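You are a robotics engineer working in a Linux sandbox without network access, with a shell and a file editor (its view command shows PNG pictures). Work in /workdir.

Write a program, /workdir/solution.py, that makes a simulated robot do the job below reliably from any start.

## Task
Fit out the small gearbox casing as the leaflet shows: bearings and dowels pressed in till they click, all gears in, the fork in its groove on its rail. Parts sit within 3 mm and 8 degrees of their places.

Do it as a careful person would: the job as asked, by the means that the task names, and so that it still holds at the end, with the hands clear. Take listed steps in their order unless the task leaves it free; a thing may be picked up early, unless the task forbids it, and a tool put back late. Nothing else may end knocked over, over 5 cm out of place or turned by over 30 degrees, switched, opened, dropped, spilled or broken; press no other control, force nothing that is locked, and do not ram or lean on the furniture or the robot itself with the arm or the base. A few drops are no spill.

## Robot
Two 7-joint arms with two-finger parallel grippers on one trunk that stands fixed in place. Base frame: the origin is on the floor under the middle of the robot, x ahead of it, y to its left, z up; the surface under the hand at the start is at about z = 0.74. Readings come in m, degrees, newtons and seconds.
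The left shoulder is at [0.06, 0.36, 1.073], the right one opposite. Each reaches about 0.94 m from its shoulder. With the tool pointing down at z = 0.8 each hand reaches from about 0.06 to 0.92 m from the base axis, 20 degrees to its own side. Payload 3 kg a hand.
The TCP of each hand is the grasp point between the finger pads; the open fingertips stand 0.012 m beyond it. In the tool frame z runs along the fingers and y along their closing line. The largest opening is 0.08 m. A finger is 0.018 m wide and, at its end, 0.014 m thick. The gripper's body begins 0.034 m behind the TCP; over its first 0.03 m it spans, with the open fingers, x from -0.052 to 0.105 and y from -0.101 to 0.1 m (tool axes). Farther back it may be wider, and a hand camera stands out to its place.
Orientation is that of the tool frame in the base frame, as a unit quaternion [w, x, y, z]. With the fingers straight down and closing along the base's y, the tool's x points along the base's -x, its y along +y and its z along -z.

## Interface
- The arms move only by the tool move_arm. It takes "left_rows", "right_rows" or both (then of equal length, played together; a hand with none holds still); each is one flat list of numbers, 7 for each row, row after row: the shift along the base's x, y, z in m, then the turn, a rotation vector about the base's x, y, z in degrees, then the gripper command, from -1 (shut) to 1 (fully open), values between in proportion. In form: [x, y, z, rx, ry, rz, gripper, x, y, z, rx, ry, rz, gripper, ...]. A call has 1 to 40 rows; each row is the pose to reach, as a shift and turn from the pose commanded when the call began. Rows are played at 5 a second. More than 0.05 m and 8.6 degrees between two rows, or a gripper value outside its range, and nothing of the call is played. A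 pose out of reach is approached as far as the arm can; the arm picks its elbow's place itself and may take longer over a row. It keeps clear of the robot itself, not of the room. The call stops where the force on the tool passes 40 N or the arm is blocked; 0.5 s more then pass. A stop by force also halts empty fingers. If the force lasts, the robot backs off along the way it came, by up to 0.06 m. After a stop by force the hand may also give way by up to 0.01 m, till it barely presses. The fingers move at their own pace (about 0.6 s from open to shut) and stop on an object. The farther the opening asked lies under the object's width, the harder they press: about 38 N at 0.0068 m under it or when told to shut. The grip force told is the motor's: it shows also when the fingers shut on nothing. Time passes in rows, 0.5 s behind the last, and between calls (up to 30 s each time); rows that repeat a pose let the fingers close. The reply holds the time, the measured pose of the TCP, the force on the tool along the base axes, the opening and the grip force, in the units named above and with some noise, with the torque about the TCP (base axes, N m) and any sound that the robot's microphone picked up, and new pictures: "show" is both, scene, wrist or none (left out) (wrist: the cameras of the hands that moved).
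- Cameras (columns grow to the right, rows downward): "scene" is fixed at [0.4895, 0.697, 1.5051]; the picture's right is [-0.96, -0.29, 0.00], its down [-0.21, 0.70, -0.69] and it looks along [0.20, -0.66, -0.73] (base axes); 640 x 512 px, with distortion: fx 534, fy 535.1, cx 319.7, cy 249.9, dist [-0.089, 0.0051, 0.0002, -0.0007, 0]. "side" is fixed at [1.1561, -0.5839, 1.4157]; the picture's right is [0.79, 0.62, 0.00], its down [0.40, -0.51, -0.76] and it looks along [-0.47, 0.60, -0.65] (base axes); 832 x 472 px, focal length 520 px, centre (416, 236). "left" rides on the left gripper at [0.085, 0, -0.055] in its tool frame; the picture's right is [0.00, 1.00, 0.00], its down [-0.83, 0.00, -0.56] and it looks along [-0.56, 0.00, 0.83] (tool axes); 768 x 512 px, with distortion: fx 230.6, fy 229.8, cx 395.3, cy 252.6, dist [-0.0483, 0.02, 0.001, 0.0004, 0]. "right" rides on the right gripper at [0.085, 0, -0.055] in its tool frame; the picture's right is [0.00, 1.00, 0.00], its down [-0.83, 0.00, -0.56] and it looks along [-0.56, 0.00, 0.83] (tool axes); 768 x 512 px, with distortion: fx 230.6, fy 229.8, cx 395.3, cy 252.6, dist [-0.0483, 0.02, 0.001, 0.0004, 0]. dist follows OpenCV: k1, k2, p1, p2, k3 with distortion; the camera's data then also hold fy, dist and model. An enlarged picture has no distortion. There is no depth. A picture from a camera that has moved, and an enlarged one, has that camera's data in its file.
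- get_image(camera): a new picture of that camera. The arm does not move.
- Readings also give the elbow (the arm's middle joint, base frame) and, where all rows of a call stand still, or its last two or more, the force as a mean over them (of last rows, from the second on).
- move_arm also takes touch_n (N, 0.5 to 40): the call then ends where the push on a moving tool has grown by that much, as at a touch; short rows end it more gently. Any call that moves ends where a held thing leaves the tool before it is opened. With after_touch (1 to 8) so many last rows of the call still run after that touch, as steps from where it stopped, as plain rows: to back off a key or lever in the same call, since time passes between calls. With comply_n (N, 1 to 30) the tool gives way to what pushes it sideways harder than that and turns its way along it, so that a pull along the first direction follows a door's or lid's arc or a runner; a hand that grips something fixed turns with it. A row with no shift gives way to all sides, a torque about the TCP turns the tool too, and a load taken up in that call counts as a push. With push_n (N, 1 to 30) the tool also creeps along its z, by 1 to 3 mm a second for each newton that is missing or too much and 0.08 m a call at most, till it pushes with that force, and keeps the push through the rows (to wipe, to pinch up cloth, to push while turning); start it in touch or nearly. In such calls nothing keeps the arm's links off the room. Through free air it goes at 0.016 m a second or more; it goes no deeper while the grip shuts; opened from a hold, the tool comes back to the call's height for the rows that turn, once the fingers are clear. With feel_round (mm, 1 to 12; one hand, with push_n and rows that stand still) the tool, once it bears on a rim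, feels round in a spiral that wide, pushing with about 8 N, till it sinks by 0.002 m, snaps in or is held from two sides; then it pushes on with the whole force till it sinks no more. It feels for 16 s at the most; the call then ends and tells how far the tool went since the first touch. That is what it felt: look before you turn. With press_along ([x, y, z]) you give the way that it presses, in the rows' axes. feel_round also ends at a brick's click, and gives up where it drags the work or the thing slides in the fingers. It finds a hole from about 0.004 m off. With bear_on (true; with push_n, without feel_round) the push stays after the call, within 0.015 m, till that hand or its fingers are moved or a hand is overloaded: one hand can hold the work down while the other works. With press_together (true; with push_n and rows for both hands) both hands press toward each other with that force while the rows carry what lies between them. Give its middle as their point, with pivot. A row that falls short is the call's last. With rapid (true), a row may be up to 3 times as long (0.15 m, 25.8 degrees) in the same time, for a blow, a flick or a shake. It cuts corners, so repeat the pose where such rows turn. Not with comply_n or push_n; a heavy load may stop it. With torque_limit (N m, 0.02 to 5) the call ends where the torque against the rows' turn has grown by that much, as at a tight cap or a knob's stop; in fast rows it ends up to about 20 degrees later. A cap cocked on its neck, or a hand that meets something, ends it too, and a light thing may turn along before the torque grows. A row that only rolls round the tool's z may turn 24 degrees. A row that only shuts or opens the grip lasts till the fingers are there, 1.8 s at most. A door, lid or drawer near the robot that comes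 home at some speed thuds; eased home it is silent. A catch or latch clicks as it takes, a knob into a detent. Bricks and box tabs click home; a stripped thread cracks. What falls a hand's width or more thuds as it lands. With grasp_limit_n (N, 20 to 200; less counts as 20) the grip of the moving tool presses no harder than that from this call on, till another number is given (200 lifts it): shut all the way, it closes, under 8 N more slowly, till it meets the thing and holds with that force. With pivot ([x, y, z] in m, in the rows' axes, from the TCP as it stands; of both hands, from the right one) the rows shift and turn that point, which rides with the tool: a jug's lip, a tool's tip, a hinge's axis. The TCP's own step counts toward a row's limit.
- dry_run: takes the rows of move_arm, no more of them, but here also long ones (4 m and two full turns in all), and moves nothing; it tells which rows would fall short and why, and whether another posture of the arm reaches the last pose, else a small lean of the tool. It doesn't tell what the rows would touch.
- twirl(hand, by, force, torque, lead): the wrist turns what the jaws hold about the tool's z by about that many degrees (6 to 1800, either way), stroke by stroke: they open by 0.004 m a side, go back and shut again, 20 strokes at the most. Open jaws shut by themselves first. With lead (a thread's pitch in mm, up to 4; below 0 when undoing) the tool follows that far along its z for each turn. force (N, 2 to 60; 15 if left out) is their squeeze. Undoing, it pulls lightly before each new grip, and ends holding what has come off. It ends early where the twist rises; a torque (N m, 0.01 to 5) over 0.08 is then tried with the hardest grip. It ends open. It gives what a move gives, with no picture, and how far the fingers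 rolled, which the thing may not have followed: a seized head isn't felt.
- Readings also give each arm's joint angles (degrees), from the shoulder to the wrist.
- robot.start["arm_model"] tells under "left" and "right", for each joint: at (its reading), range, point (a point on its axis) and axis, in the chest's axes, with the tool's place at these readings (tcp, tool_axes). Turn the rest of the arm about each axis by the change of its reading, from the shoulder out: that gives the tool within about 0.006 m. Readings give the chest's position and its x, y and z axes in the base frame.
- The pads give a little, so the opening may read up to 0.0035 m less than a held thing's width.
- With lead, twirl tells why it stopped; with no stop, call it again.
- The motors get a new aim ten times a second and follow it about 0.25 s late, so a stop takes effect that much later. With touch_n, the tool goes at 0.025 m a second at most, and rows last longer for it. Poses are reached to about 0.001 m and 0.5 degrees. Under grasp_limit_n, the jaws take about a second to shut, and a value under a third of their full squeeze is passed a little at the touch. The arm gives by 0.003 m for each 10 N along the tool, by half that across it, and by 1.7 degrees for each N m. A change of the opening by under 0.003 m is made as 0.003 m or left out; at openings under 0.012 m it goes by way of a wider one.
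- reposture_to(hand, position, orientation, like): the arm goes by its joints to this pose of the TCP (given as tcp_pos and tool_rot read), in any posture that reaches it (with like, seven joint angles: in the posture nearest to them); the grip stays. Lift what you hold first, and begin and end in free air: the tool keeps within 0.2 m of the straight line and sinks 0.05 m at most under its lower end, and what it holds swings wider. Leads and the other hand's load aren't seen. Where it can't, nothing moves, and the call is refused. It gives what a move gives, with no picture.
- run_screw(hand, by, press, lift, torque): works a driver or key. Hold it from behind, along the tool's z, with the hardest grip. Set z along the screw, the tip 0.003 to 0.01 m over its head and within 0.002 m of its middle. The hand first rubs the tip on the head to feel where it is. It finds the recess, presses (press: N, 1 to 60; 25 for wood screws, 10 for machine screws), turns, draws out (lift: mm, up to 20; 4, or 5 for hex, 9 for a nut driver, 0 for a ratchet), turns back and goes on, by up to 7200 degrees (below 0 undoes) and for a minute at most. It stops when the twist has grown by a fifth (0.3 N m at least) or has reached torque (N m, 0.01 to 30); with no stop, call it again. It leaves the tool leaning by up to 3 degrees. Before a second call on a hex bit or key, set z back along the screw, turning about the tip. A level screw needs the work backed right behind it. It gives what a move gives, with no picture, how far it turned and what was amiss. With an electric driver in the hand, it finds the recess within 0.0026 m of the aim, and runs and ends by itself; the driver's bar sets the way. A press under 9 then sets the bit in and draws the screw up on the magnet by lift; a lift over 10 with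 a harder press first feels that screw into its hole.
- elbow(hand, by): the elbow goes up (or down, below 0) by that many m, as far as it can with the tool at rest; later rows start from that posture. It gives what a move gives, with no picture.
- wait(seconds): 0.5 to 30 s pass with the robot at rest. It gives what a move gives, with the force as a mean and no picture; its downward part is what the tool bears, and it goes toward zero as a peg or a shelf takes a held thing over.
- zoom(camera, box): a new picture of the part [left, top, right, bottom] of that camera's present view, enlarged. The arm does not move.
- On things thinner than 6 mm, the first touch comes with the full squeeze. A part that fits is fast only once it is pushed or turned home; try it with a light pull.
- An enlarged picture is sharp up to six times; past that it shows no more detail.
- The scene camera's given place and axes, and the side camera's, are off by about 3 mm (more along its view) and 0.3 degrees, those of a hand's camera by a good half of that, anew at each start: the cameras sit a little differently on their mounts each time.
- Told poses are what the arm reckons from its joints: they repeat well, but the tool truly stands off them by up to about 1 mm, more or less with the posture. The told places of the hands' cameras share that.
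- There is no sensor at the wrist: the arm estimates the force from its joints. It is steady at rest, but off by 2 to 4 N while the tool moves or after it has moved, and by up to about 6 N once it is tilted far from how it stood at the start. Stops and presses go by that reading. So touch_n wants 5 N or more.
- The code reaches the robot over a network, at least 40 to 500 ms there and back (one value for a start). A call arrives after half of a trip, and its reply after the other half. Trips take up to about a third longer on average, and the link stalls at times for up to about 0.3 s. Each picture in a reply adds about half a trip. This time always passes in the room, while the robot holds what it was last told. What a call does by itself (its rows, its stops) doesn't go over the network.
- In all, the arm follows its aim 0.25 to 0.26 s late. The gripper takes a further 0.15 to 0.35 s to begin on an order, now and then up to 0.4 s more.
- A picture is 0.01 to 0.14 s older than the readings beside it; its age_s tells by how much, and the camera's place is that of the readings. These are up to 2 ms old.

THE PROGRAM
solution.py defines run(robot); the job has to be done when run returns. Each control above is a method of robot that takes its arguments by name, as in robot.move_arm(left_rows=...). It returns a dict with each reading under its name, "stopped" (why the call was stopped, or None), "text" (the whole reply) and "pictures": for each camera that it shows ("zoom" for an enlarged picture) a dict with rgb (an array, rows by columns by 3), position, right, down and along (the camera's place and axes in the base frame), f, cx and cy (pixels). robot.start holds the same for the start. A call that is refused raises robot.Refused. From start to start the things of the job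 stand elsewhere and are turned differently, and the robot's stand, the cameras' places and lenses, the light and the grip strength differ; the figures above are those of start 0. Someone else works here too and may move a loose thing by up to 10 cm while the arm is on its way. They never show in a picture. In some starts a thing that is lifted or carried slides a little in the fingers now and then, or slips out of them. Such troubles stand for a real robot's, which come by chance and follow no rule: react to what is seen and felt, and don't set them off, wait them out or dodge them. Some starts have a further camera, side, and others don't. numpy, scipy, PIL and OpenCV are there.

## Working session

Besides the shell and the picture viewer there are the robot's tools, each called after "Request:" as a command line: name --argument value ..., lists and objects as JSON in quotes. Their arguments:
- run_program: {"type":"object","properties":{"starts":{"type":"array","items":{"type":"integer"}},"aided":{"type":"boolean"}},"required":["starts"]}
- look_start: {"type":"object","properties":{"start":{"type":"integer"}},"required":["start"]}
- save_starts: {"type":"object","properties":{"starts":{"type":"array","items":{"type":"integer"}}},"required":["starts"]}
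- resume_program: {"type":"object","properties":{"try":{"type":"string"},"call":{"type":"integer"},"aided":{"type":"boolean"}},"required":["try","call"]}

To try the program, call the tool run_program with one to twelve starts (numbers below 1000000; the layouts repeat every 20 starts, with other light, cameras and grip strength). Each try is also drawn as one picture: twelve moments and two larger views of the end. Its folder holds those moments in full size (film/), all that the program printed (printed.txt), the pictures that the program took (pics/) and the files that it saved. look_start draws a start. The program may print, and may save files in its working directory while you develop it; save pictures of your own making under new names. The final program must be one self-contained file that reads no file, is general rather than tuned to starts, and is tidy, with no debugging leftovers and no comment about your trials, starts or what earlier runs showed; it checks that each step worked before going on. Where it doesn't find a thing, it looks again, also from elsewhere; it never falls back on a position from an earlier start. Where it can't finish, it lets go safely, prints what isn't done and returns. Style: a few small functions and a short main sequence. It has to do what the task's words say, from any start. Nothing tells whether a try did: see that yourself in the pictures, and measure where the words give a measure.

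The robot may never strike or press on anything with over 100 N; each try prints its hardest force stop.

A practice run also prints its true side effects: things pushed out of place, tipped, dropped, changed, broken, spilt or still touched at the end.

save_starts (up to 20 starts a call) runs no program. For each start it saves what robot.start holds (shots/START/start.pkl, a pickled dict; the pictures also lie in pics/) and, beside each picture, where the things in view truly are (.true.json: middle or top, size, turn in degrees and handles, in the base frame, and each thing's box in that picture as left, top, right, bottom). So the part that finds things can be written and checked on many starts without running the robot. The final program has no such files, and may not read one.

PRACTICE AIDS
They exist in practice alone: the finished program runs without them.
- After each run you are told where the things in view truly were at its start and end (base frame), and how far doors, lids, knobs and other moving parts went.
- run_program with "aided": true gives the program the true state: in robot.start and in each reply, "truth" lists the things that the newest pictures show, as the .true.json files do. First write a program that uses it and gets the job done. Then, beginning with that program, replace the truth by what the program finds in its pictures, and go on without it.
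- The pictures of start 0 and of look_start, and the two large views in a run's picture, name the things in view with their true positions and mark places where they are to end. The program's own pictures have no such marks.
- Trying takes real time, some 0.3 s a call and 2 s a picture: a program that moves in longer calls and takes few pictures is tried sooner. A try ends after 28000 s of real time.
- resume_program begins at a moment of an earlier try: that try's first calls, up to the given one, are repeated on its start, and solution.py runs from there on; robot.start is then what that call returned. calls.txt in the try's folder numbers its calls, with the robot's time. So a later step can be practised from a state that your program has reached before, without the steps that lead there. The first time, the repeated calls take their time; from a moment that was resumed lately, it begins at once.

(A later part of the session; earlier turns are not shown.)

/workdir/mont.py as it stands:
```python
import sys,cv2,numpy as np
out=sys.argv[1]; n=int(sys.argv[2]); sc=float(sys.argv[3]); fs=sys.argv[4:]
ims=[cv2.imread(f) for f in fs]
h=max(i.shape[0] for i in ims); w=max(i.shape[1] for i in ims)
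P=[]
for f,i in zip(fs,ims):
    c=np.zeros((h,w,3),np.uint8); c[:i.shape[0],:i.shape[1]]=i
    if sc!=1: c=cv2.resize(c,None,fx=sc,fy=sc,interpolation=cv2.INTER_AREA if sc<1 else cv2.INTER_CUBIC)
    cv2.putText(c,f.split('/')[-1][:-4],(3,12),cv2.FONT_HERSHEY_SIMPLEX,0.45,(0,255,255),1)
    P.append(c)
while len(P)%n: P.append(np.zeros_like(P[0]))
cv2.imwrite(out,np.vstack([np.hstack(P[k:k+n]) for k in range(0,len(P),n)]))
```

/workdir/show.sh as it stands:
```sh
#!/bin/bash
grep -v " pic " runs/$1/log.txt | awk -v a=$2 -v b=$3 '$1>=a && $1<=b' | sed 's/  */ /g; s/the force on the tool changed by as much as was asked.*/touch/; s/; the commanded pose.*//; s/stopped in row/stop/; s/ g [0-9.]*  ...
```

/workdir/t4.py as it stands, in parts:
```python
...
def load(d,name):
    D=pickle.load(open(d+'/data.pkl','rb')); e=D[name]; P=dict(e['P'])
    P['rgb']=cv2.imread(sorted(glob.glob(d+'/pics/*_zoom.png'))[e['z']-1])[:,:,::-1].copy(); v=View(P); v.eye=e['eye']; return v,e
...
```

View /workdir/m1.png

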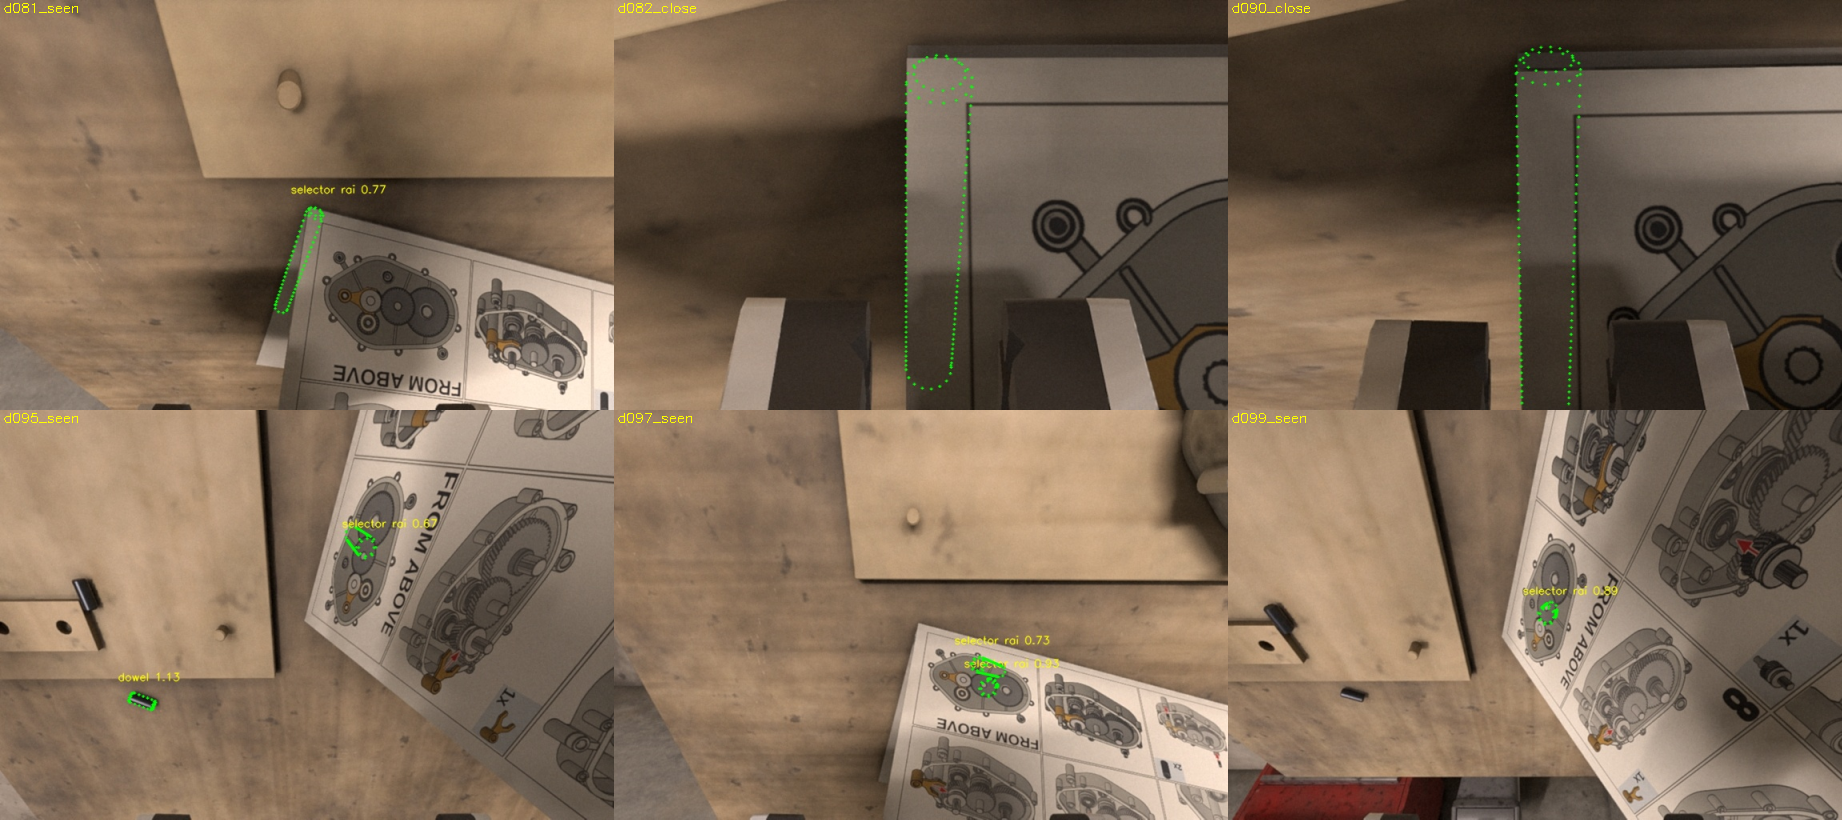

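```bash
cd /workdir && ./show.sh 030_start187 60 1200 420 | grep "seen\|=====\|!!" | cut -c1-330; cat runs/030_start187/printed.txt | tail -30
```

```text
 64 seen red bearing 1.13 (-125.7 -3.80 22.5) t3; ring magnet 1.12 (-114.6 -103.6 21.1) t2
 101 ===== middle bearing
 104 seen small bearing 1.09 (-125.5 -194.8 20.6) t1; small bearing 1.12 (-12.9 -181.7 19.7) t1; ring magnet 1.09 (-115.1 -101.9 20.2) t2; dowel 0.85 (-44.8 -251.1 15.8) t90
 140 ===== third bearing
 143 seen selector fork 1.08 (9.3 -283.0 28.7) t18; small bearing 1.04 (-13.7 -181.9 18.7) t4; reverse gear 0.98 (58.3 -192.1 23.6) t1; dowel 1.10 (-45.3 -251.1 16.6) t89
 154 !! again: the hand was stopped on its way
 154 !! the hand was stopped on its way
 157 ===== third bearing
 159 seen selector fork 1.01 (9.1 -283.3 28.0) t17; small bearing 0.94 (-18.3 -172.8 19.6) t2; reverse gear 0.95 (57.2 -192.3 24.5) t2; ring magnet 1.06 (-115.9 -102.1 20.3) t4; dowel 1.05 (-45.5 -251.4 16.2) t88; dowel 0.89 (-38.3 -352.0 4.50) t101
 164 seen small bearing 1.08 (-18.1 -172.9 19.5) t2; selector fork 0.98 (9.1 -283.2 28.8) t18; reverse gear 0.87 (57.8 -192.4 24.2) t1; dowel 0.74 (-45.1 -250.5 17.8) t97
 200 ===== ring magnet
 202 seen ring magnet 1.01 (-115.7 -102.9 22.4) t6
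 206 !! the ring magnet is no longer where it was seen
 208 ===== ring magnet
 211 seen reverse gear 0.96 (57.4 -192.5 23.8) t2; dowel 1.09 (-45.3 -251.3 16.0) t85; ring magnet 0.99 (-48.6 -154.3 20.4) t3
 215 seen reverse gear 0.92 (58.2 -192.5 23.7) t0; ring magnet 1.03 (-49.8 -154.0 22.8) t7; dowel 1.15 (-44.9 -251.6 15.6) t89
 240 ===== final drive wheel
 244 seen drive shaft 1.06 (-34.3 327.5 74.0) t1; final drive wheel 1.06 (-89.2 250.1 49.0) t1; layshaft 0.90 (14.9 170.0 59.5) t2; selector rail 0.79 (-94.2 159.3 100.4) t0
 276 ===== layshaft
 278 seen layshaft 1.01 (15.2 170.3 59.5) t1
 308 ===== reverse gear
 311 seen selector fork 1.11 (9.0 -283.5 28.9) t18; reverse gear 1.05 (57.7 -192.7 25.4) t2; selector rail 0.69 (119.7 -270.4 3.96) t92
 323 !! again: the hand was stopped on its way
 323 !! the hand was stopped on its way
 326 ===== reverse gear
 329 seen selector rail 0.97 (120.6 -272.5 3.22) t91; dowel 1.07 (-45.5 -252.2 16.1) t89
 342 seen reverse gear 0.91 (66.8 -115.4 26.6) t1; reverse gear 0.65 (-33.1 -110.5 71.8) t90
 352 seen reverse gear 1.06 (66.0 -115.0 26.2) t1
 381 ===== drive shaft
 390 seen drive shaft 1.28 (-33.9 326.6 74.8) t0
 422 ===== selector fork
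 433 seen selector fork 1.03 (9.0 -282.4 26.1) t15; dowel 0.94 (-38.7 -352.1 3.57) t93; selector rail 0.75 (-45.9 -262.2 97.9) t1
 476 ===== selector rail
 481 seen selector rail 0.77 (118.9 -269.5 4.01) t91
 489 !! the hand was stopped on its way
 491 ===== selector rail
 493 seen selector rail 0.71 (119.9 -269.8 4.30) t90
 502 !! the hand was stopped on its way
 503 ===== selector rail
 506 seen selector rail 0.70 (122.0 -270.5 3.78) t91
 515 !! the hand was stopped on its way
 516 ===== selector rail
 518 seen selector rail 0.70 (125.9 -271.5 4.42) t91
 539 !! the hand was stopped on its way
 540 ===== selector rail
 548 seen selector rail 0.71 (127.3 -271.8 2.67) t92
 553 !! there is no room to take the selector rail
 555 ===== selector rail
 557 seen selector rail 0.66 (124.6 -270.7 0.66) t99
 567 seen dowel 1.19 (-38.3 -352.7 3.97) t92
 580 seen dowel 1.13 (-38.2 -352.2 5.1) t86; selector rail 0.67 (154.0 -214.5 88.1) t2
 587 seen selector rail 0.65 (124.4 -271.8 3.38) t93
 598 seen selector rail 0.93 (134.0 -236.2 111.6) t29; selector rail 0.73 (133.8 -237.0 78.7) t35
 620 seen selector rail 0.70 (161.5 -214.7 78.7) t30; selector rail 0.68 (162.2 -176.9 108.6) t30
 631 seen selector rail 0.89 (165.7 -208.4 79.2) t29
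 636 !! the selector rail is no longer where it was seen
 639 ===== selector rail
 641 seen selector rail 0.67 (140.0 -203.3 49.6) t56; selector rail 0.70 (143.1 -214.0 86.5) t17
 668 seen dowel 1.05 (-38.3 -352.7 4.11) t92; selector rail 0.76 (-1.86 -278.1 76.2) t44
 692 seen dowel 1.11 (-38.2 -352.1 5.1) t85; selector rail 1.00 (4.68 -239.7 90.5) t33
 707 seen dowel 1.12 (-38.6 -353.0 3.83) t90; selector rail 0.72 (136.5 -192.8 25.5) t75; selector rail 0.70 (-59.9 -150.0 90.4) t30; selector rail 0.70 (104.3 -254.5 65.8) t48
 713 seen selector rail 0.69 (122.1 -269.4 26.8) t75
 727 seen selector rail 0.67 (-44.2 -154.7 89.7) t32
 731 !! the selector rail is no longer where it was seen
 734 ===== selector rail
 738 seen selector rail 0.84 (133.7 -236.5 112.7) t28; selector rail 0.73 (134.2 -236.7 78.6) t33; selector rail 0.66 (155.7 -192.8 5.2) t90
 754 seen 
 766 seen dowel 1.00 (-38.6 -351.6 4.55) t103; selector rail 0.75 (-48.7 -239.3 40.6) t75; selector rail 0.78 (113.9 -236.4 64.4) t46
 778 seen selector rail 0.96 (18.9 -270.9 77.2) t45; selector rail 0.69 (167.6 -241.8 85.0) t15
 790 seen dowel 0.94 (-38.7 -352.0 4.47) t98; dowel 0.84 (-45.7 -251.0 16.4) t88
 797 seen 
 812 seen dowel 1.08 (-38.4 -351.4 5.00) t97; selector rail 0.92 (-24.3 -217.8 89.0) t31
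 812 !! no selector rail was found
 812 ===== selector rail
 819 seen dowel 1.11 (-38.3 -352.3 4.40) t90; selector rail 0.75 (90.6 -265.8 46.9) t60; selector rail 0.70 (-69.9 -145.9 91.3) t28
 828 seen selector rail 0.85 (15.6 -250.5 61.7) t58
 840 seen dowel 1.13 (-38.5 -352.4 4.35) t89; selector rail 0.76 (92.6 -270.0 47.0) t59; selector rail 0.78 (-58.1 -158.6 88.7) t33
 848 seen selector rail 0.70 (-44.8 -159.3 91.2) t33
 848 !! there is no room to take the selector rail
 848 ===== selector rail
 854 seen dowel 1.09 (-38.5 -352.5 3.99) t88; selector rail 0.83 (-51.4 -247.6 38.2) t77; selector rail 0.82 (-51.3 -247.7 37.4) t78
 863 seen dowel 1.19 (-38.3 -352.4 3.87) t89
 868 seen selector rail 1.03 (-1.27 -218.7 75.9) t43; selector rail 0.70 (120.1 -235.3 78.8) t32
 884 seen dowel 1.06 (-38.1 -352.3 4.24) t89; selector rail 1.08 (5.7 -243.6 88.8) t34
 894 seen dowel 1.11 (-38.8 -352.4 4.16) t89; selector rail 0.71 (135.6 -191.9 26.5) t76; selector rail 0.68 (-59.7 -151.2 90.0) t32; selector rail 0.66 (102.9 -255.3 66.4) t43
 902 seen selector rail 0.66 (150.9 -260.1 117.7) t2
 917 seen dowel 1.05 (-46.0 -250.9 16.0) t86
 917 !! no selector rail was found
 917 ===== selector rail
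 920 seen dowel 0.99 (-45.8 -251.3 16.1) t90; dowel 0.98 (-38.6 -352.7 4.01) t90; selector rail 0.70 (-59.6 -151.8 90.3) t31
 931 seen selector rail 0.80 (-48.0 -250.6 16.8) t90
 939 seen dowel 1.17 (-37.6 -352.9 3.32) t90
 945 seen 
 959 seen dowel 0.92 (-38.5 -352.6 3.87) t99; selector rail 0.83 (-50.4 -245.8 88.1) t29
 970 seen dowel 1.18 (-38.5 -352.6 3.20) t86; selector rail 0.81 (-59.0 -231.4 59.4) t61
 980 seen dowel 0.99 (-38.1 -352.0 4.03) t88; selector rail 0.91 (-15.7 -240.8 76.7) t43
 980 !! no selector rail was found
 984 ===== selector rail
 992 seen dowel 1.14 (-38.4 -352.6 3.90) t89; selector rail 0.74 (112.2 -273.9 26.2) t75
 997 seen selector rail 0.72 (120.6 -277.6 25.1) t76; selector rail 0.71 (125.7 -197.0 88.0) t60
 997 !! there is no room to take the selector rail
 1006 ===== selector rail
 1008 seen dowel 0.97 (-38.7 -352.2 5.0) t104
 1022 seen selector rail 0.98 (-25.5 -341.7 83.2) t13; selector rail 0.77 (-187.0 -235.0 65.1) t45; selector rail 0.66 (133.6 -199.6 48.1) t59; dowel 0.71 (-44.1 -251.3 16.6) t84; selector rail 0.69 (125.2 -243.7 101.2) t44
 1038 seen dowel 1.06 (-38.4 -351.5 4.65) t98; selector rail 0.93 (-36.2 -223.4 88.7) t27
 1047 seen dowel 1.05 (-38.1 -353.0 3.29) t89; selector rail 0.67 (-72.9 -147.1 90.5) t31
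 1052 seen 
 1062 seen 
 1083 seen selector rail 0.77 (-29.5 -225.2 59.9) t61
 1092 seen dowel 1.09 (-38.2 -353.0 3.05) t89; selector rail 0.69 (-70.2 -146.1 77.3) t44
 1098 seen 
 1098 !! no selector rail was found
 1098 ===== selector rail
 1103 seen dowel 0.86 (-38.3 -352.1 3.61) t87; selector rail 0.81 (-23.1 -261.8 96.2) t17
 1116 seen selector rail 1.03 (-51.6 -303.3 65.4) t42; selector rail 0.78 (-53.5 -234.7 59.6) t61
 1127 seen selector rail 0.90 (-9.0 -265.4 87.4) t30; dowel 0.94 (-37.7 -351.7 4.46) t91
 1136 seen dowel 1.12 (-38.6 -352.3 4.22) t89; selector rail 0.75 (113.5 -275.2 26.4) t75; selector rail 0.77 (101.4 -258.9 66.8) t51
 1143 seen selector rail 1.09 (0.01 -289.1 77.4) t46
 1157 seen dowel 1.04 (-38.2 -350.9 5.3) t96; selector rail 1.08 (-29.5 -229.6 95.1) t14; selector rail 0.75 (120.0 -242.5 65.7) t46
 1157 !! no selector rail was found
third bearing: the hand was stopped on its way
ring magnet: the ring magnet is no longer where it was seen
reverse gear: the hand was stopped on its way
selector rail: the hand was stopped on its way
selector rail: the hand was stopped on its way
selector rail: the hand was stopped on its way
selector rail: the hand was stopped on its way
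selector rail: there is no room to take the selector rail
selector rail: the selector rail is no longer where it was seen
selector rail: the selector rail is no longer where it was seen
selector rail: no selector rail was found
selector rail: there is no room to take the selector rail
selector rail: no selector rail was found
selector rail: no selector rail was found
selector rail: there is no room to take the selector rail
selector rail: no selector rail was found
selector rail: no selector rail was found
Not done: selector rail, far dowel, near dowel
WRONG selector rail 265.9 0
WRONG far dowel 356.7 90
WRONG near dowel 153.2 90
fitted 9 clock 1164.4 cpu 397 calls 447
```

```bash
cd /workdir && python - <<'E'
import json,glob
for s in range(20):
    f=glob.glob(f'shots/{s}/pics/*scene*.true.json')
    if not f: print(s,'none'); continue
    T=json.load(open(f[0]))
    T=T if isinstance(T,list) else T.get('things',T)
    b=[t for t in T if 'board' in t['name']]
    for t in T:
        if 'leaf' in t['name'] or 'instr' in t['name'] or 'sheet' in t['name']:
            print(s,t['name'],{k:v for k,v in t.items() if k not in('name','box')}, b[0]['centre'] if b else None)
E
```

```text
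1 gearbox leaflet {'centre': [0.877, -0.015, 0.873], 'size': [0.42, 0.193, 0.265], 'yaw': -84.0, 'tilt': 0, 'foot_top_z': [0.74, 1.005]} [0.54, 0.05, 0.756]
4 gearbox leaflet {'centre': [0.832, -0.094, 0.873], 'size': [0.42, 0.193, 0.265], 'yaw': -96.0, 'tilt': 0, 'foot_top_z': [0.74, 1.005]} [0.54, 0.02, 0.756]
9 gearbox leaflet {'centre': [0.804, 0.03, 0.873], 'size': [0.42, 0.193, 0.265], 'yaw': -89.0, 'tilt': 0, 'foot_top_z': [0.74, 1.005]} [0.49, 0.1, 0.756]
11 gearbox leaflet {'centre': [0.962, 0.06, 0.873], 'size': [0.42, 0.193, 0.265], 'yaw': -101.0, 'tilt': 0, 'foot_top_z': [0.74, 1.005]} [0.64, 0.1, 0.756]
14 gearbox leaflet {'centre': [0.933, -0.063, 0.873], 'size': [0.42, 0.193, 0.265], 'yaw': -90.0, 'tilt': 0, 'foot_top_z': [0.74, 1.005]} [0.59, -0.05, 0.756]
16 gearbox leaflet {'centre': [0.928, -0.048, 0.873], 'size': [0.42, 0.193, 0.265], 'yaw': -94.0, 'tilt': 0, 'foot_top_z': [0.74, 1.005]} [0.59, -0.05, 0.756]
18 gearbox leaflet {'centre': [0.929, -0.022, 0.873], 'size': [0.42, 0.193, 0.265], 'yaw': -97.0, 'tilt': 0, 'foot_top_z': [0.74, 1.005]} [0.64, 0.07, 0.756]
19 gearbox leaflet {'centre': [0.828, -0.108, 0.873], 'size': [0.42, 0.193, 0.265], 'yaw': -100.0, 'tilt': 0, 'foot_top_z': [0.74, 1.005]} [0.49, -0.05, 0.756]
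```

```bash
cd /workdir && export OMP_NUM_THREADS=1 && F=$(grep " pic " runs/030_start187/log.txt | awk '$1==244||$1==329||$1==433||$1==692||$1==778||$1==868||$1==1022||$1==1116||$1==1157 {print "runs/030_start187/"$3".jpg"}') && python mont.py m1.png 3 0.8 $F; cat t4.py; cat feval.py | head -70
```

```text
import os,sys,glob,pickle,time,cv2,numpy as np
sys.path.insert(0,'/workdir'); os.chdir('/tmp'); import solution as S; os.chdir('/workdir')
from solution import *
S.note=lambda *a: print('   ',*map(S.fmt,a)); S.show=S.compare=lambda *a:None
def load(d,name):
    D=pickle.load(open(d+'/data.pkl','rb')); e=D[name]; P=dict(e['P'])
    P['rgb']=cv2.imread(sorted(glob.glob(d+'/pics/*_zoom.png'))[e['z']-1])[:,:,::-1].copy(); v=View(P); v.eye=e['eye']; return v,e
def bench(e,n):
    b=Bench.__new__(Bench); b.casing=Pose(*e['casing']); b.loose,b.filled,b.drops,b.doubted,b.lost=[],JOB[:n],[],[],None; return b
class A: pass
def arm(v,e):
    a=A(); a.pose=v.tool; a.width=min(e['width']); a.look=lambda *x,**k:v; a.plan=None; return a
if __name__=='__main__':
    d='runs/019_start54'
    v0,e0=load(d,'d029_seen'); b=bench(e0,3); P=[p for p in b.parts_in(v0,v0.ground_point((384,256),760),140) if p.kind is MAGNET]
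    print([(p.score,p.pose.tilt) for p in P])
    v,e=load(d,'d030_close'); p=Part(MAGNET,Pose(*e['pose']).shifted((0.35,-0.25,2.96))); b.loose=[p]; t=time.time()
    a=arm(v,e); a.width=28; b.look_close(a,p,[v0]); print(p.pose.tilt,b.casing.inv()(p.middle),time.time()-t)
    for name in 'd105_seen d107_seen d110_seen d121_seen d132_seen'.split():
        v,e=load(d,name); b=bench(e,9); b.drops=[Part(RAIL,b.casing*Pose((-95,160,110)))]; b.loose=[Part(DOWEL,Pose((0,0,0)))]*2; t=time.time()
        b.loose=b.parts_in(v,v.ground_point((384,256),760),210)
        print(name,'%.1fs'%(time.time()-t),[('%.2f'%p.score,b.casing.inv()(p.middle).round(),round(p.pose.tilt)) for p in b.noted(RAIL)])
    d='runs/019_start50'
    for name in sorted(n for n in pickle.load(open(d+'/data.pkl','rb')) if 'casing' in n)[5:9]:
        v,e=load(d,name); b=bench(e,1); a=arm(v,e); t=time.time(); b.look_at_casing(a,JOB[1]); print(name,'%.1fs'%(time.time()-t),b.casing.pos.round(1))
from fset import *
import multiprocessing as mp, itertools
def visible_share(v,p,casing,others):
    k=p.kind; n0=len(k.shape.outline(p.pose.inv()(v.eye)))
    scr=[(hand_screen(80),v.tool),(CASING,casing)]+[(o.kind.shape,o.pose) for o in others if o is not p]
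    return len(v.visible(k.shape,p.pose,scr))/n0
def one(job):
    out=[]
    for tag,v,casing,t,rad,parts,fitted in (old_set([job]) if isinstance(job,int) else new_set(job)):
        t0=time.process_time()
        done=[s for s in JOB if any(f.kind is s.kind and np.linalg.norm((f.middle-casing(s.pose.pos))[:2])<25 for f in fitted)]
        kinds={s.kind for s in JOB if s not in done}
        seen=Finder(v,casing,t,rad).parts(kinds,[Part(s.kind,casing*s.pose) for s in STANDS[1:]],fitted,False)
        dt=time.process_time()-t0; used=set(); res=[]
        for p in parts:
            m=[s for s in seen if s.kind is p.kind and np.linalg.norm(np.cross(s.middle-p.middle,unit(p.middle-v.eye)))<7]
            used|={id(s) for s in m}
            if np.linalg.norm((p.middle-t)[:2])<rad-25 and visible_share(v,p,casing,parts+fitted)>.93 and v.shows(p.pose(p.kind.shape.skin*[1.2,1.2,1])).all() and p.kind in kinds:
                ok=bool(m) and abs(m[0].pose.tilt-p.pose.tilt)<20 or bool(m) and p.kind.two_way and abs(180-m[0].pose.tilt-p.pose.tilt)<20
                res.append(('hit' if ok else 'pose' if m else 'miss',p.kind.name,m[0].score if m else 0,v.project(p.middle),np.linalg.norm(m[0].middle-p.middle) if m else 0))
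        res+=[('false',s.kind.name,s.score,v.project(s.middle),casing.inv()(s.middle)) for s in seen if id(s) not in used]
        crops=[]
        for r in res:
            if r[0]!='hit':
                u=r[3].astype(int); im=v.rgb.copy()
                for s in seen: draw(v,v.visible(s.kind.shape,s.pose)[::3],im)
                c=cv2.getRectSubPix(im,(150,150),tuple(map(float,u))); cv2.putText(c,f'{tag[-14:]}',(2,12),0,.42,(255,255,0),1,cv2.LINE_AA); cv2.putText(c,f'{r[0]} {r[1][:9]} {r[2]:.2f}',(2,145),0,.42,(255,255,0),1,cv2.LINE_AA); crops.append((r[0],c))
        out.append((tag,res,dt,crops))
    return out
if __name__=='__main__':
    cv2.setNumThreads(1)
    jobs=[int(a) if a.isdigit() else a for a in sys.argv[1:]] or list(S)+[os.path.basename(d) for d in sorted(glob.glob('runs/012*'))]
    with mp.Pool(2) as P: R_=list(itertools.chain(*P.map(one,jobs,1)))
    pickle.dump(R_,open('feval.pkl','wb'))
    allr=[r for _,res,_,_ in R_ for r in res]
    print(len(R_),'views, cpu/view %.2f'%np.mean([r[2] for r in R_]))
    for k in KINDS:
        g=lambda w:[r for r in allr if r[0]==w and r[1]==k.name]
        h=[r[2] for r in g('hit')] or [0]; f=sorted([r[2] for r in g('false')],reverse=True)
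        print('%-18s hit %3d pose %2d miss %2d false %2d | score min %.2f p10 %.2f med %.2f err90 %.1f | false'%(k.name,len(g('hit')),len(g('pose')),len(g('miss')),len(f),min(h),np.percentile(h,10),np.median(h),np.percentile([r[4] for r in g('hit')] or [0],90)),np.round(f[:6],2))
    for w,o in((('miss','pose'),'m1.png'),(('false',),'m2.png')):
        c=[c for r in R_ for k,c in r[3] if k in w][:60]
        if c: ds.mont(c,10,1,'/workdir/'+o)
```

View /workdir/m1.png

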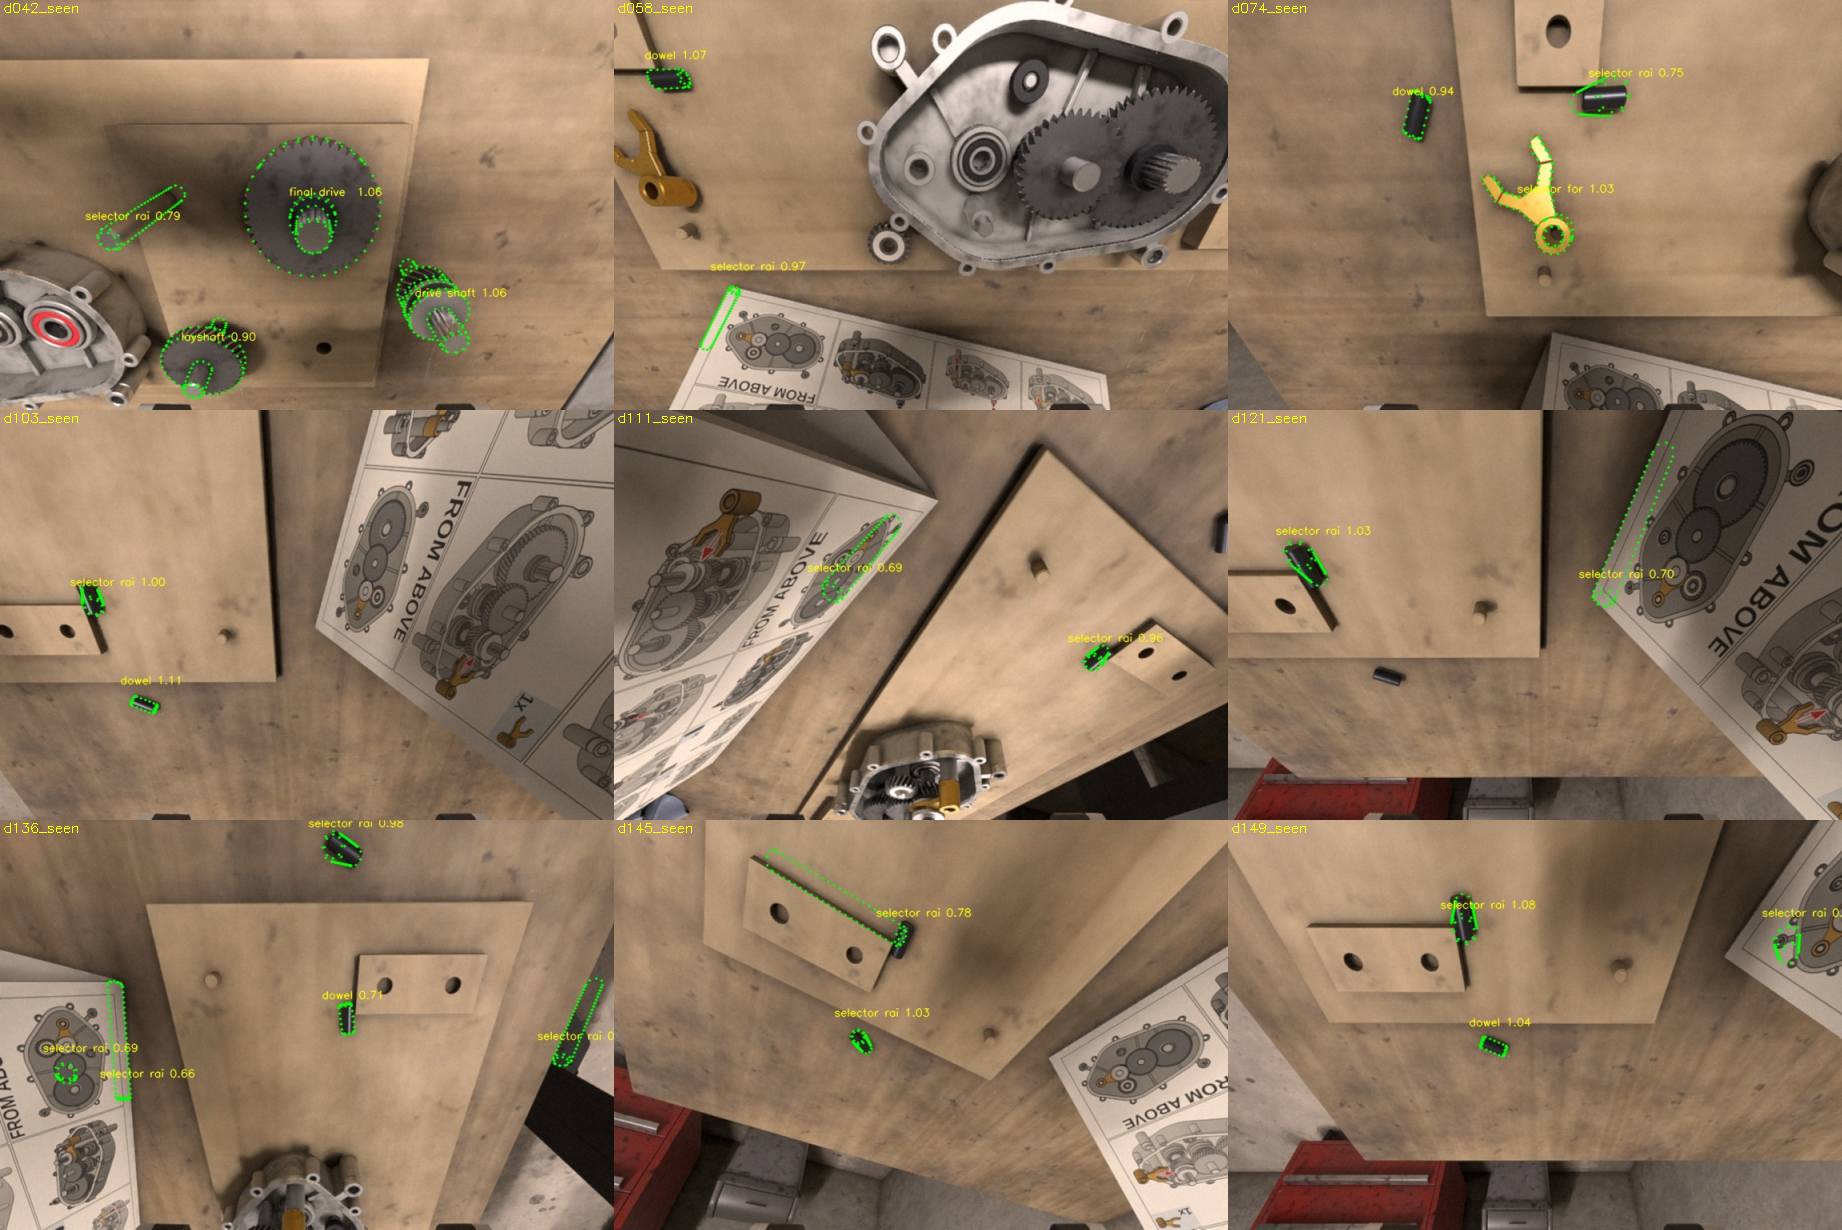

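```bash
cd /workdir && ./show.sh 030_start285 270 1600 300 | grep -v "refit\|hand est" | sed 's/; *\(dowel\|selector\|reverse\|drive\)[^;]*//g' | cut -c1-220 | head -130
```

```text
 270 mv l 12 touch_n at (626.0 107.6 843.1) err (-0.28 -0.21 15.0) 0.00 F (1.00 -0.30 -4.40) w 17.30 stop 7 (left hand): touch
 272 mv l 9 touch_n at (626.3 107.8 828.1) err (-0.08 0.09 0.04) 0.00 F (0.40 1.50 -4.70) w 17.30 
 272 depth (0.00 0.00 0.00)
 276 check 0.95 (0.24 -0.01 -1.00) 0.27
 276 check est (626.4 107.8 796.2) tilt 0.27 low 0.46 est-true (0.41 0.77 -0.84) true tilt 0.00
 276 ===== layshaft
 278 seen layshaft 0.66 (153.4 158.4 28.1) t61; layshaft 0.65 (36.6 95.1 46.8) t59
 283 seen layshaft 1.07 (155.5 158.1 25.0) t135
 283 plan none
 294 close wide 0.90
 294 close layshaft 0.94 (0.58 0.61 -0.13) 133.01
 294 part est (776.6 213.9 769.7) tilt 133.24 low -2.45 est-true (1.59 1.86 -0.26) true tilt 133.00
 294 turn over
 302 mv l 6 touch_n at (754.6 207.5 791.9) err (-0.33 0.09 0.94) 0.00 F (1.80 0.70 0.20) w 19.60 
 303 lay 660.00 (609.9 -164.7 767.5 7.2 -24.0 16.7) 24.00 (0.00 0.00 3.25)
 314 mv l 18 touch_n at (608.5 -167.3 772.1) err (-1.39 -2.57 4.58) 0.00 F (-5.1 2.10 5.9) w 11.10 
 319 mv l 5 at (599.3 -168.4 790.7) err (0.92 1.93 -4.06) 0.00 F (0.90 1.50 -0.60) w 17.90 
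 320 ===== layshaft
 330 seen dowel 0.93 (-17.3 -282.7 16.0) t99; layshaft 0.70 (-2.31 -228.1 37.4) t133
 339 seen selector fork 0.93 (-27.0 -345.7 17.0) t1; layshaft 0.86 (9.1 -214.2 38.9) t60
 339 plan 1.8 r pick(y17 t20) place(y0 t40) -> layshaft contact 16.5
 348 close wide 0.59
 348 close layshaft 0.59 (0.53 -0.59 -0.21) 59.48
 348 !! the layshaft is no longer where it was seen
 351 ===== layshaft
 353 seen selector fork 0.94 (-25.7 -345.1 19.2) t1
 361 seen dowel 1.00 (-79.2 -241.7 15.4) t85; layshaft 0.71 (8.8 -215.2 37.7) t132; layshaft 0.66 (16.4 -116.5 55.7) t51
 375 seen selector fork 0.91 (-26.3 -345.5 17.8) t1; layshaft 0.75 (9.4 -214.6 39.0) t59
 383 seen selector fork 0.93 (-25.9 -344.8 19.6) t1; layshaft 0.68 (-2.73 -227.8 34.3) t133
 383 plan none
 392 close wide 0.45
 392 close layshaft 0.52 (-1.86 -4.96 -1.52) 129.73
 392 !! the layshaft is no longer where it was seen
 395 ===== layshaft
 397 seen selector fork 0.85 (-25.9 -344.6 19.6) t1; layshaft 0.68 (22.5 -115.5 58.2) t6
 410 seen dowel 0.99 (-78.8 -241.9 15.7) t84; layshaft 0.76 (16.4 -117.3 55.5) t50
 424 seen selector fork 0.90 (-26.7 -345.5 17.7) t1; layshaft 0.66 (9.2 -214.6 39.1) t59
 431 seen selector fork 0.93 (-26.1 -344.8 19.4) t1
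 447 seen layshaft 0.67 (39.2 -98.0 66.6) t11
 460 seen 
 472 seen layshaft 0.70 (18.4 106.6 55.3) t16
 472 plan 0.6 l pick(y62 t4) place(y60 t20) -> layshaft contact 16.5
 480 close wide 0.36
 480 close layshaft 0.39 (1.69 -0.15 -0.37) 25.55
 480 !! the layshaft is no longer where it was seen
 482 ===== layshaft
 489 seen selector fork 0.94 (-25.9 -345.2 18.5) t1; layshaft 0.72 (-41.8 -106.0 55.5) t25
 500 seen dowel 1.05 (-79.1 -241.5 15.5) t85; layshaft 0.65 (38.7 -95.1 56.2) t49
 512 seen selector fork 0.92 (-26.6 -345.8 17.1) t1
 525 seen layshaft 0.80 (9.1 -214.3 39.3) t61
 536 seen selector fork 0.92 (-26.8 -345.5 17.9) t1; layshaft 0.66 (9.0 -214.3 39.3) t59
 536 plan 1.7 r pick(y17 t19) place(y0 t40) -> layshaft contact 16.5
 544 close wide 0.53
 544 close layshaft 0.53 (0.66 -0.46 -0.56) 58.82
 544 !! the layshaft is no longer where it was seen
 547 ===== layshaft
 549 seen selector fork 0.95 (-25.8 -345.3 18.5) t1
 558 seen dowel 1.08 (-79.5 -241.5 14.9) t86; layshaft 0.67 (8.0 -224.3 51.9) t31
 570 seen selector fork 0.91 (-26.8 -345.9 17.3) t1; layshaft 0.65 (0.70 -211.7 51.2) t30
 578 seen selector fork 0.91 (-25.9 -344.9 19.2) t1
 588 seen selector fork 0.82 (-25.8 -345.1 18.6) t1
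 598 seen dowel 1.03 (-80.1 -241.4 13.7) t86
 610 seen selector fork 0.92 (-26.7 -345.4 17.4) t1; layshaft 0.66 (0.02 -210.7 52.1) t29
 624 seen selector fork 1.08 (-26.4 -343.5 18.1) t1
 633 seen dowel 1.03 (-79.7 -241.8 14.7) t85
 646 seen selector rail 1.15 (-97.5 163.4 98.9) t0
 667 seen drive shaft 1.16 (-74.8 347.1 70.3) t1; layshaft 0.66 (19.1 110.5 45.1) t133
 678 seen layshaft 0.79 (62.0 76.8 51.8) t32; layshaft 0.68 (32.8 103.9 56.4) t21
 678 plan 0.9 l pick(y-34 t1) place(y-30 t20) -> layshaft contact 16.5
 690 close wide 0.37
 690 close layshaft 0.44 (5.2 0.36 2.91) 29.83
 690 !! the layshaft is no longer where it was seen
 692 ===== layshaft
 700 seen selector fork 0.95 (-25.8 -345.2 19.1) t1
 708 seen dowel 0.98 (-79.5 -241.7 14.4) t84
 721 seen selector fork 0.94 (-26.6 -346.2 17.1) t2
 731 seen 
 744 seen selector fork 0.95 (-25.4 -345.0 18.7) t1
 753 seen dowel 1.00 (-79.4 -241.6 14.7) t85
 765 seen selector fork 0.92 (-26.6 -346.0 16.9) t2
 778 seen selector fork 0.98 (-26.5 -343.4 18.3) t1
 788 seen dowel 1.06 (-79.3 -241.7 15.3) t85
 798 seen selector rail 1.12 (-96.7 162.5 99.5) t0
 818 seen drive shaft 1.07 (-75.3 348.5 69.4) t1
 828 untwisted left (-17.7 -39.8 -0.80 162.7 -0.50 57.0 -18.0)
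 838 seen drive shaft 1.22 (-74.8 341.9 69.5) t1
 845 seen 
 869 seen dowel 0.74 (-15.6 -283.9 16.1) t95
 877 seen selector fork 1.04 (-26.4 -345.7 18.8) t1
 886 seen 
 912 seen 
 925 seen layshaft 0.70 (157.9 177.8 79.9) t32
 935 seen 
 952 seen selector fork 0.93 (-25.8 -345.4 18.9) t1
 961 seen dowel 1.04 (-79.2 -241.9 15.2) t85
 973 seen selector fork 0.91 (-26.9 -346.4 17.0) t1
 986 seen selector fork 0.97 (-26.3 -343.6 18.3) t2
 993 seen dowel 1.05 (-79.0 -241.3 15.9) t84
 1004 seen selector rail 1.10 (-96.9 162.8 99.6) t0
 1024 seen drive shaft 1.22 (-75.7 348.0 69.1) t1; layshaft 0.74 (16.6 114.8 65.2) t24
 1038 seen selector rail 1.38 (-94.8 160.9 100.4) t0
 1045 seen selector fork 0.94 (-25.8 -345.3 19.1) t1
 1054 seen dowel 0.94 (-79.2 -242.0 15.0) t84
 1065 seen selector fork 0.91 (-26.6 -346.2 17.2) t2
 1078 seen selector fork 0.96 (-26.3 -344.1 17.9) t1
 1085 seen dowel 0.98 (-17.6 -283.9 12.4) t89
 1097 seen selector rail 1.10 (-96.3 162.1 100.2) t0
 1114 seen drive shaft 1.12 (-75.3 348.6 69.3) t1
 1124 untwisted left (-17.6 -39.9 -0.90 162.7 -0.50 57.3 -18.0)
 1134 seen drive shaft 1.23 (-75.1 341.5 68.4) t2
 1140 seen 
 1162 seen dowel 0.75 (-15.4 -283.9 16.1) t94
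 1170 seen selector fork 1.05 (-26.1 -345.6 19.0) t0
 1180 seen dowel 0.66 (-1.97 -219.2 20.8) t3
 1203 seen 
 1221 seen 
 1228 seen 
 1248 seen selector fork 0.98 (-24.1 -343.0 18.1) t1; layshaft 0.65 (9.5 -214.6 39.1) t59
 1270 seen reverse gear 0.80 (-120.2 -24.0 26.1) t3
 1294 seen reverse gear 0.85 (-120.5 -22.9 27.0) t1
 1304 seen selector rail 0.76 (-94.5 160.8 101.5) t1
 1323 seen drive shaft 1.07 (-71.5 345.1 71.8) t2
 1337 seen 
 1354 seen selector fork 0.95 (-24.9 -345.2 19.5) t1
 1364 seen dowel 0.90 (-79.1 -242.1 15.0) t85; layshaft 0.68 (51.7 -69.2 46.1) t134
 1376 seen 
 1384 seen selector fork 0.94 (-25.6 -345.4 18.9) t1
 1396 seen dowel 0.93 (-17.2 -282.4 11.9) t91
 1408 seen selector fork 0.93 (-26.5 -346.4 17.1) t2
 1424 seen selector fork 0.97 (-26.4 -343.8 18.0) t1
```

```bash
cd /workdir && export OMP_NUM_THREADS=1 && ./show.sh 030_start285 1424 1640 300 | grep -v "refit" | cut -c1-200 | grep layshaft; F=$(grep " pic " runs/030_start285/log.txt | awk '$1==330||$1==339||$1==348||$1==353||$1==375||$1==544||$1==472||$1==678||$1==361 {print "runs/030_start285/"$3".jpg"}') && python mont.py m1.png 3 0.8 $F; echo $F
```

```text
 1468 seen drive shaft 1.25 (-75.7 348.4 68.5) t1; selector rail 1.33 (-95.5 160.1 99.6) t0; layshaft 0.67 (19.2 110.2 44.7) t134
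 1476 !! no layshaft was found
 1481 ===== layshaft
 1502 seen layshaft 0.76 (9.9 -215.5 37.8) t130; dowel 0.94 (-79.4 -242.2 14.5) t85; dowel 0.89 (-15.2 -283.1 11.4) t89
 1525 seen selector fork 0.89 (-26.9 -346.3 17.2) t2; layshaft 0.81 (9.2 -214.6 39.8) t59; dowel 0.98 (-80.8 -243.2 14.6) t85; dowel 0.98 (-17.9 -284.7 11.4) t106
 1534 seen selector fork 0.94 (-25.8 -345.5 19.4) t1; dowel 0.95 (-16.6 -285.2 10.8) t98; dowel 0.91 (-80.0 -243.4 14.1) t93; layshaft 0.65 (-41.6 -109.7 56.7) t22; dowel 0.65 (5.4 -218.4 21.6) t6
 1548 seen layshaft 1.00 (9.6 -214.3 38.9) t61; dowel 0.79 (-78.4 -242.5 15.9) t87
 1559 seen layshaft 0.90 (9.9 -214.7 38.5) t60; dowel 0.86 (-78.3 -242.3 17.0) t91; dowel 0.75 (-14.5 -282.0 10.1) t88
 1559 plan 1.8 r pick(y197 t10) place(y180 t50) -> layshaft contact 14.5
 1569 close layshaft 0.76 (-1.10 -0.26 0.29) 61.41
 1569 plan 1.5 r pick(y198 t11) place(y180 t50) -> layshaft contact 14.5
runs/030_start285/d047_seen.jpg runs/030_start285/d048_seen.jpg runs/030_start285/d049_close.jpg runs/030_start285/d050_seen.jpg runs/030_start285/d051_seen.jpg runs/030_start285/d052_seen.jpg runs/030_start285/d061_seen.jpg runs/030_start285/d068_close.jpg runs/030_start285/d080_seen.jpg
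```

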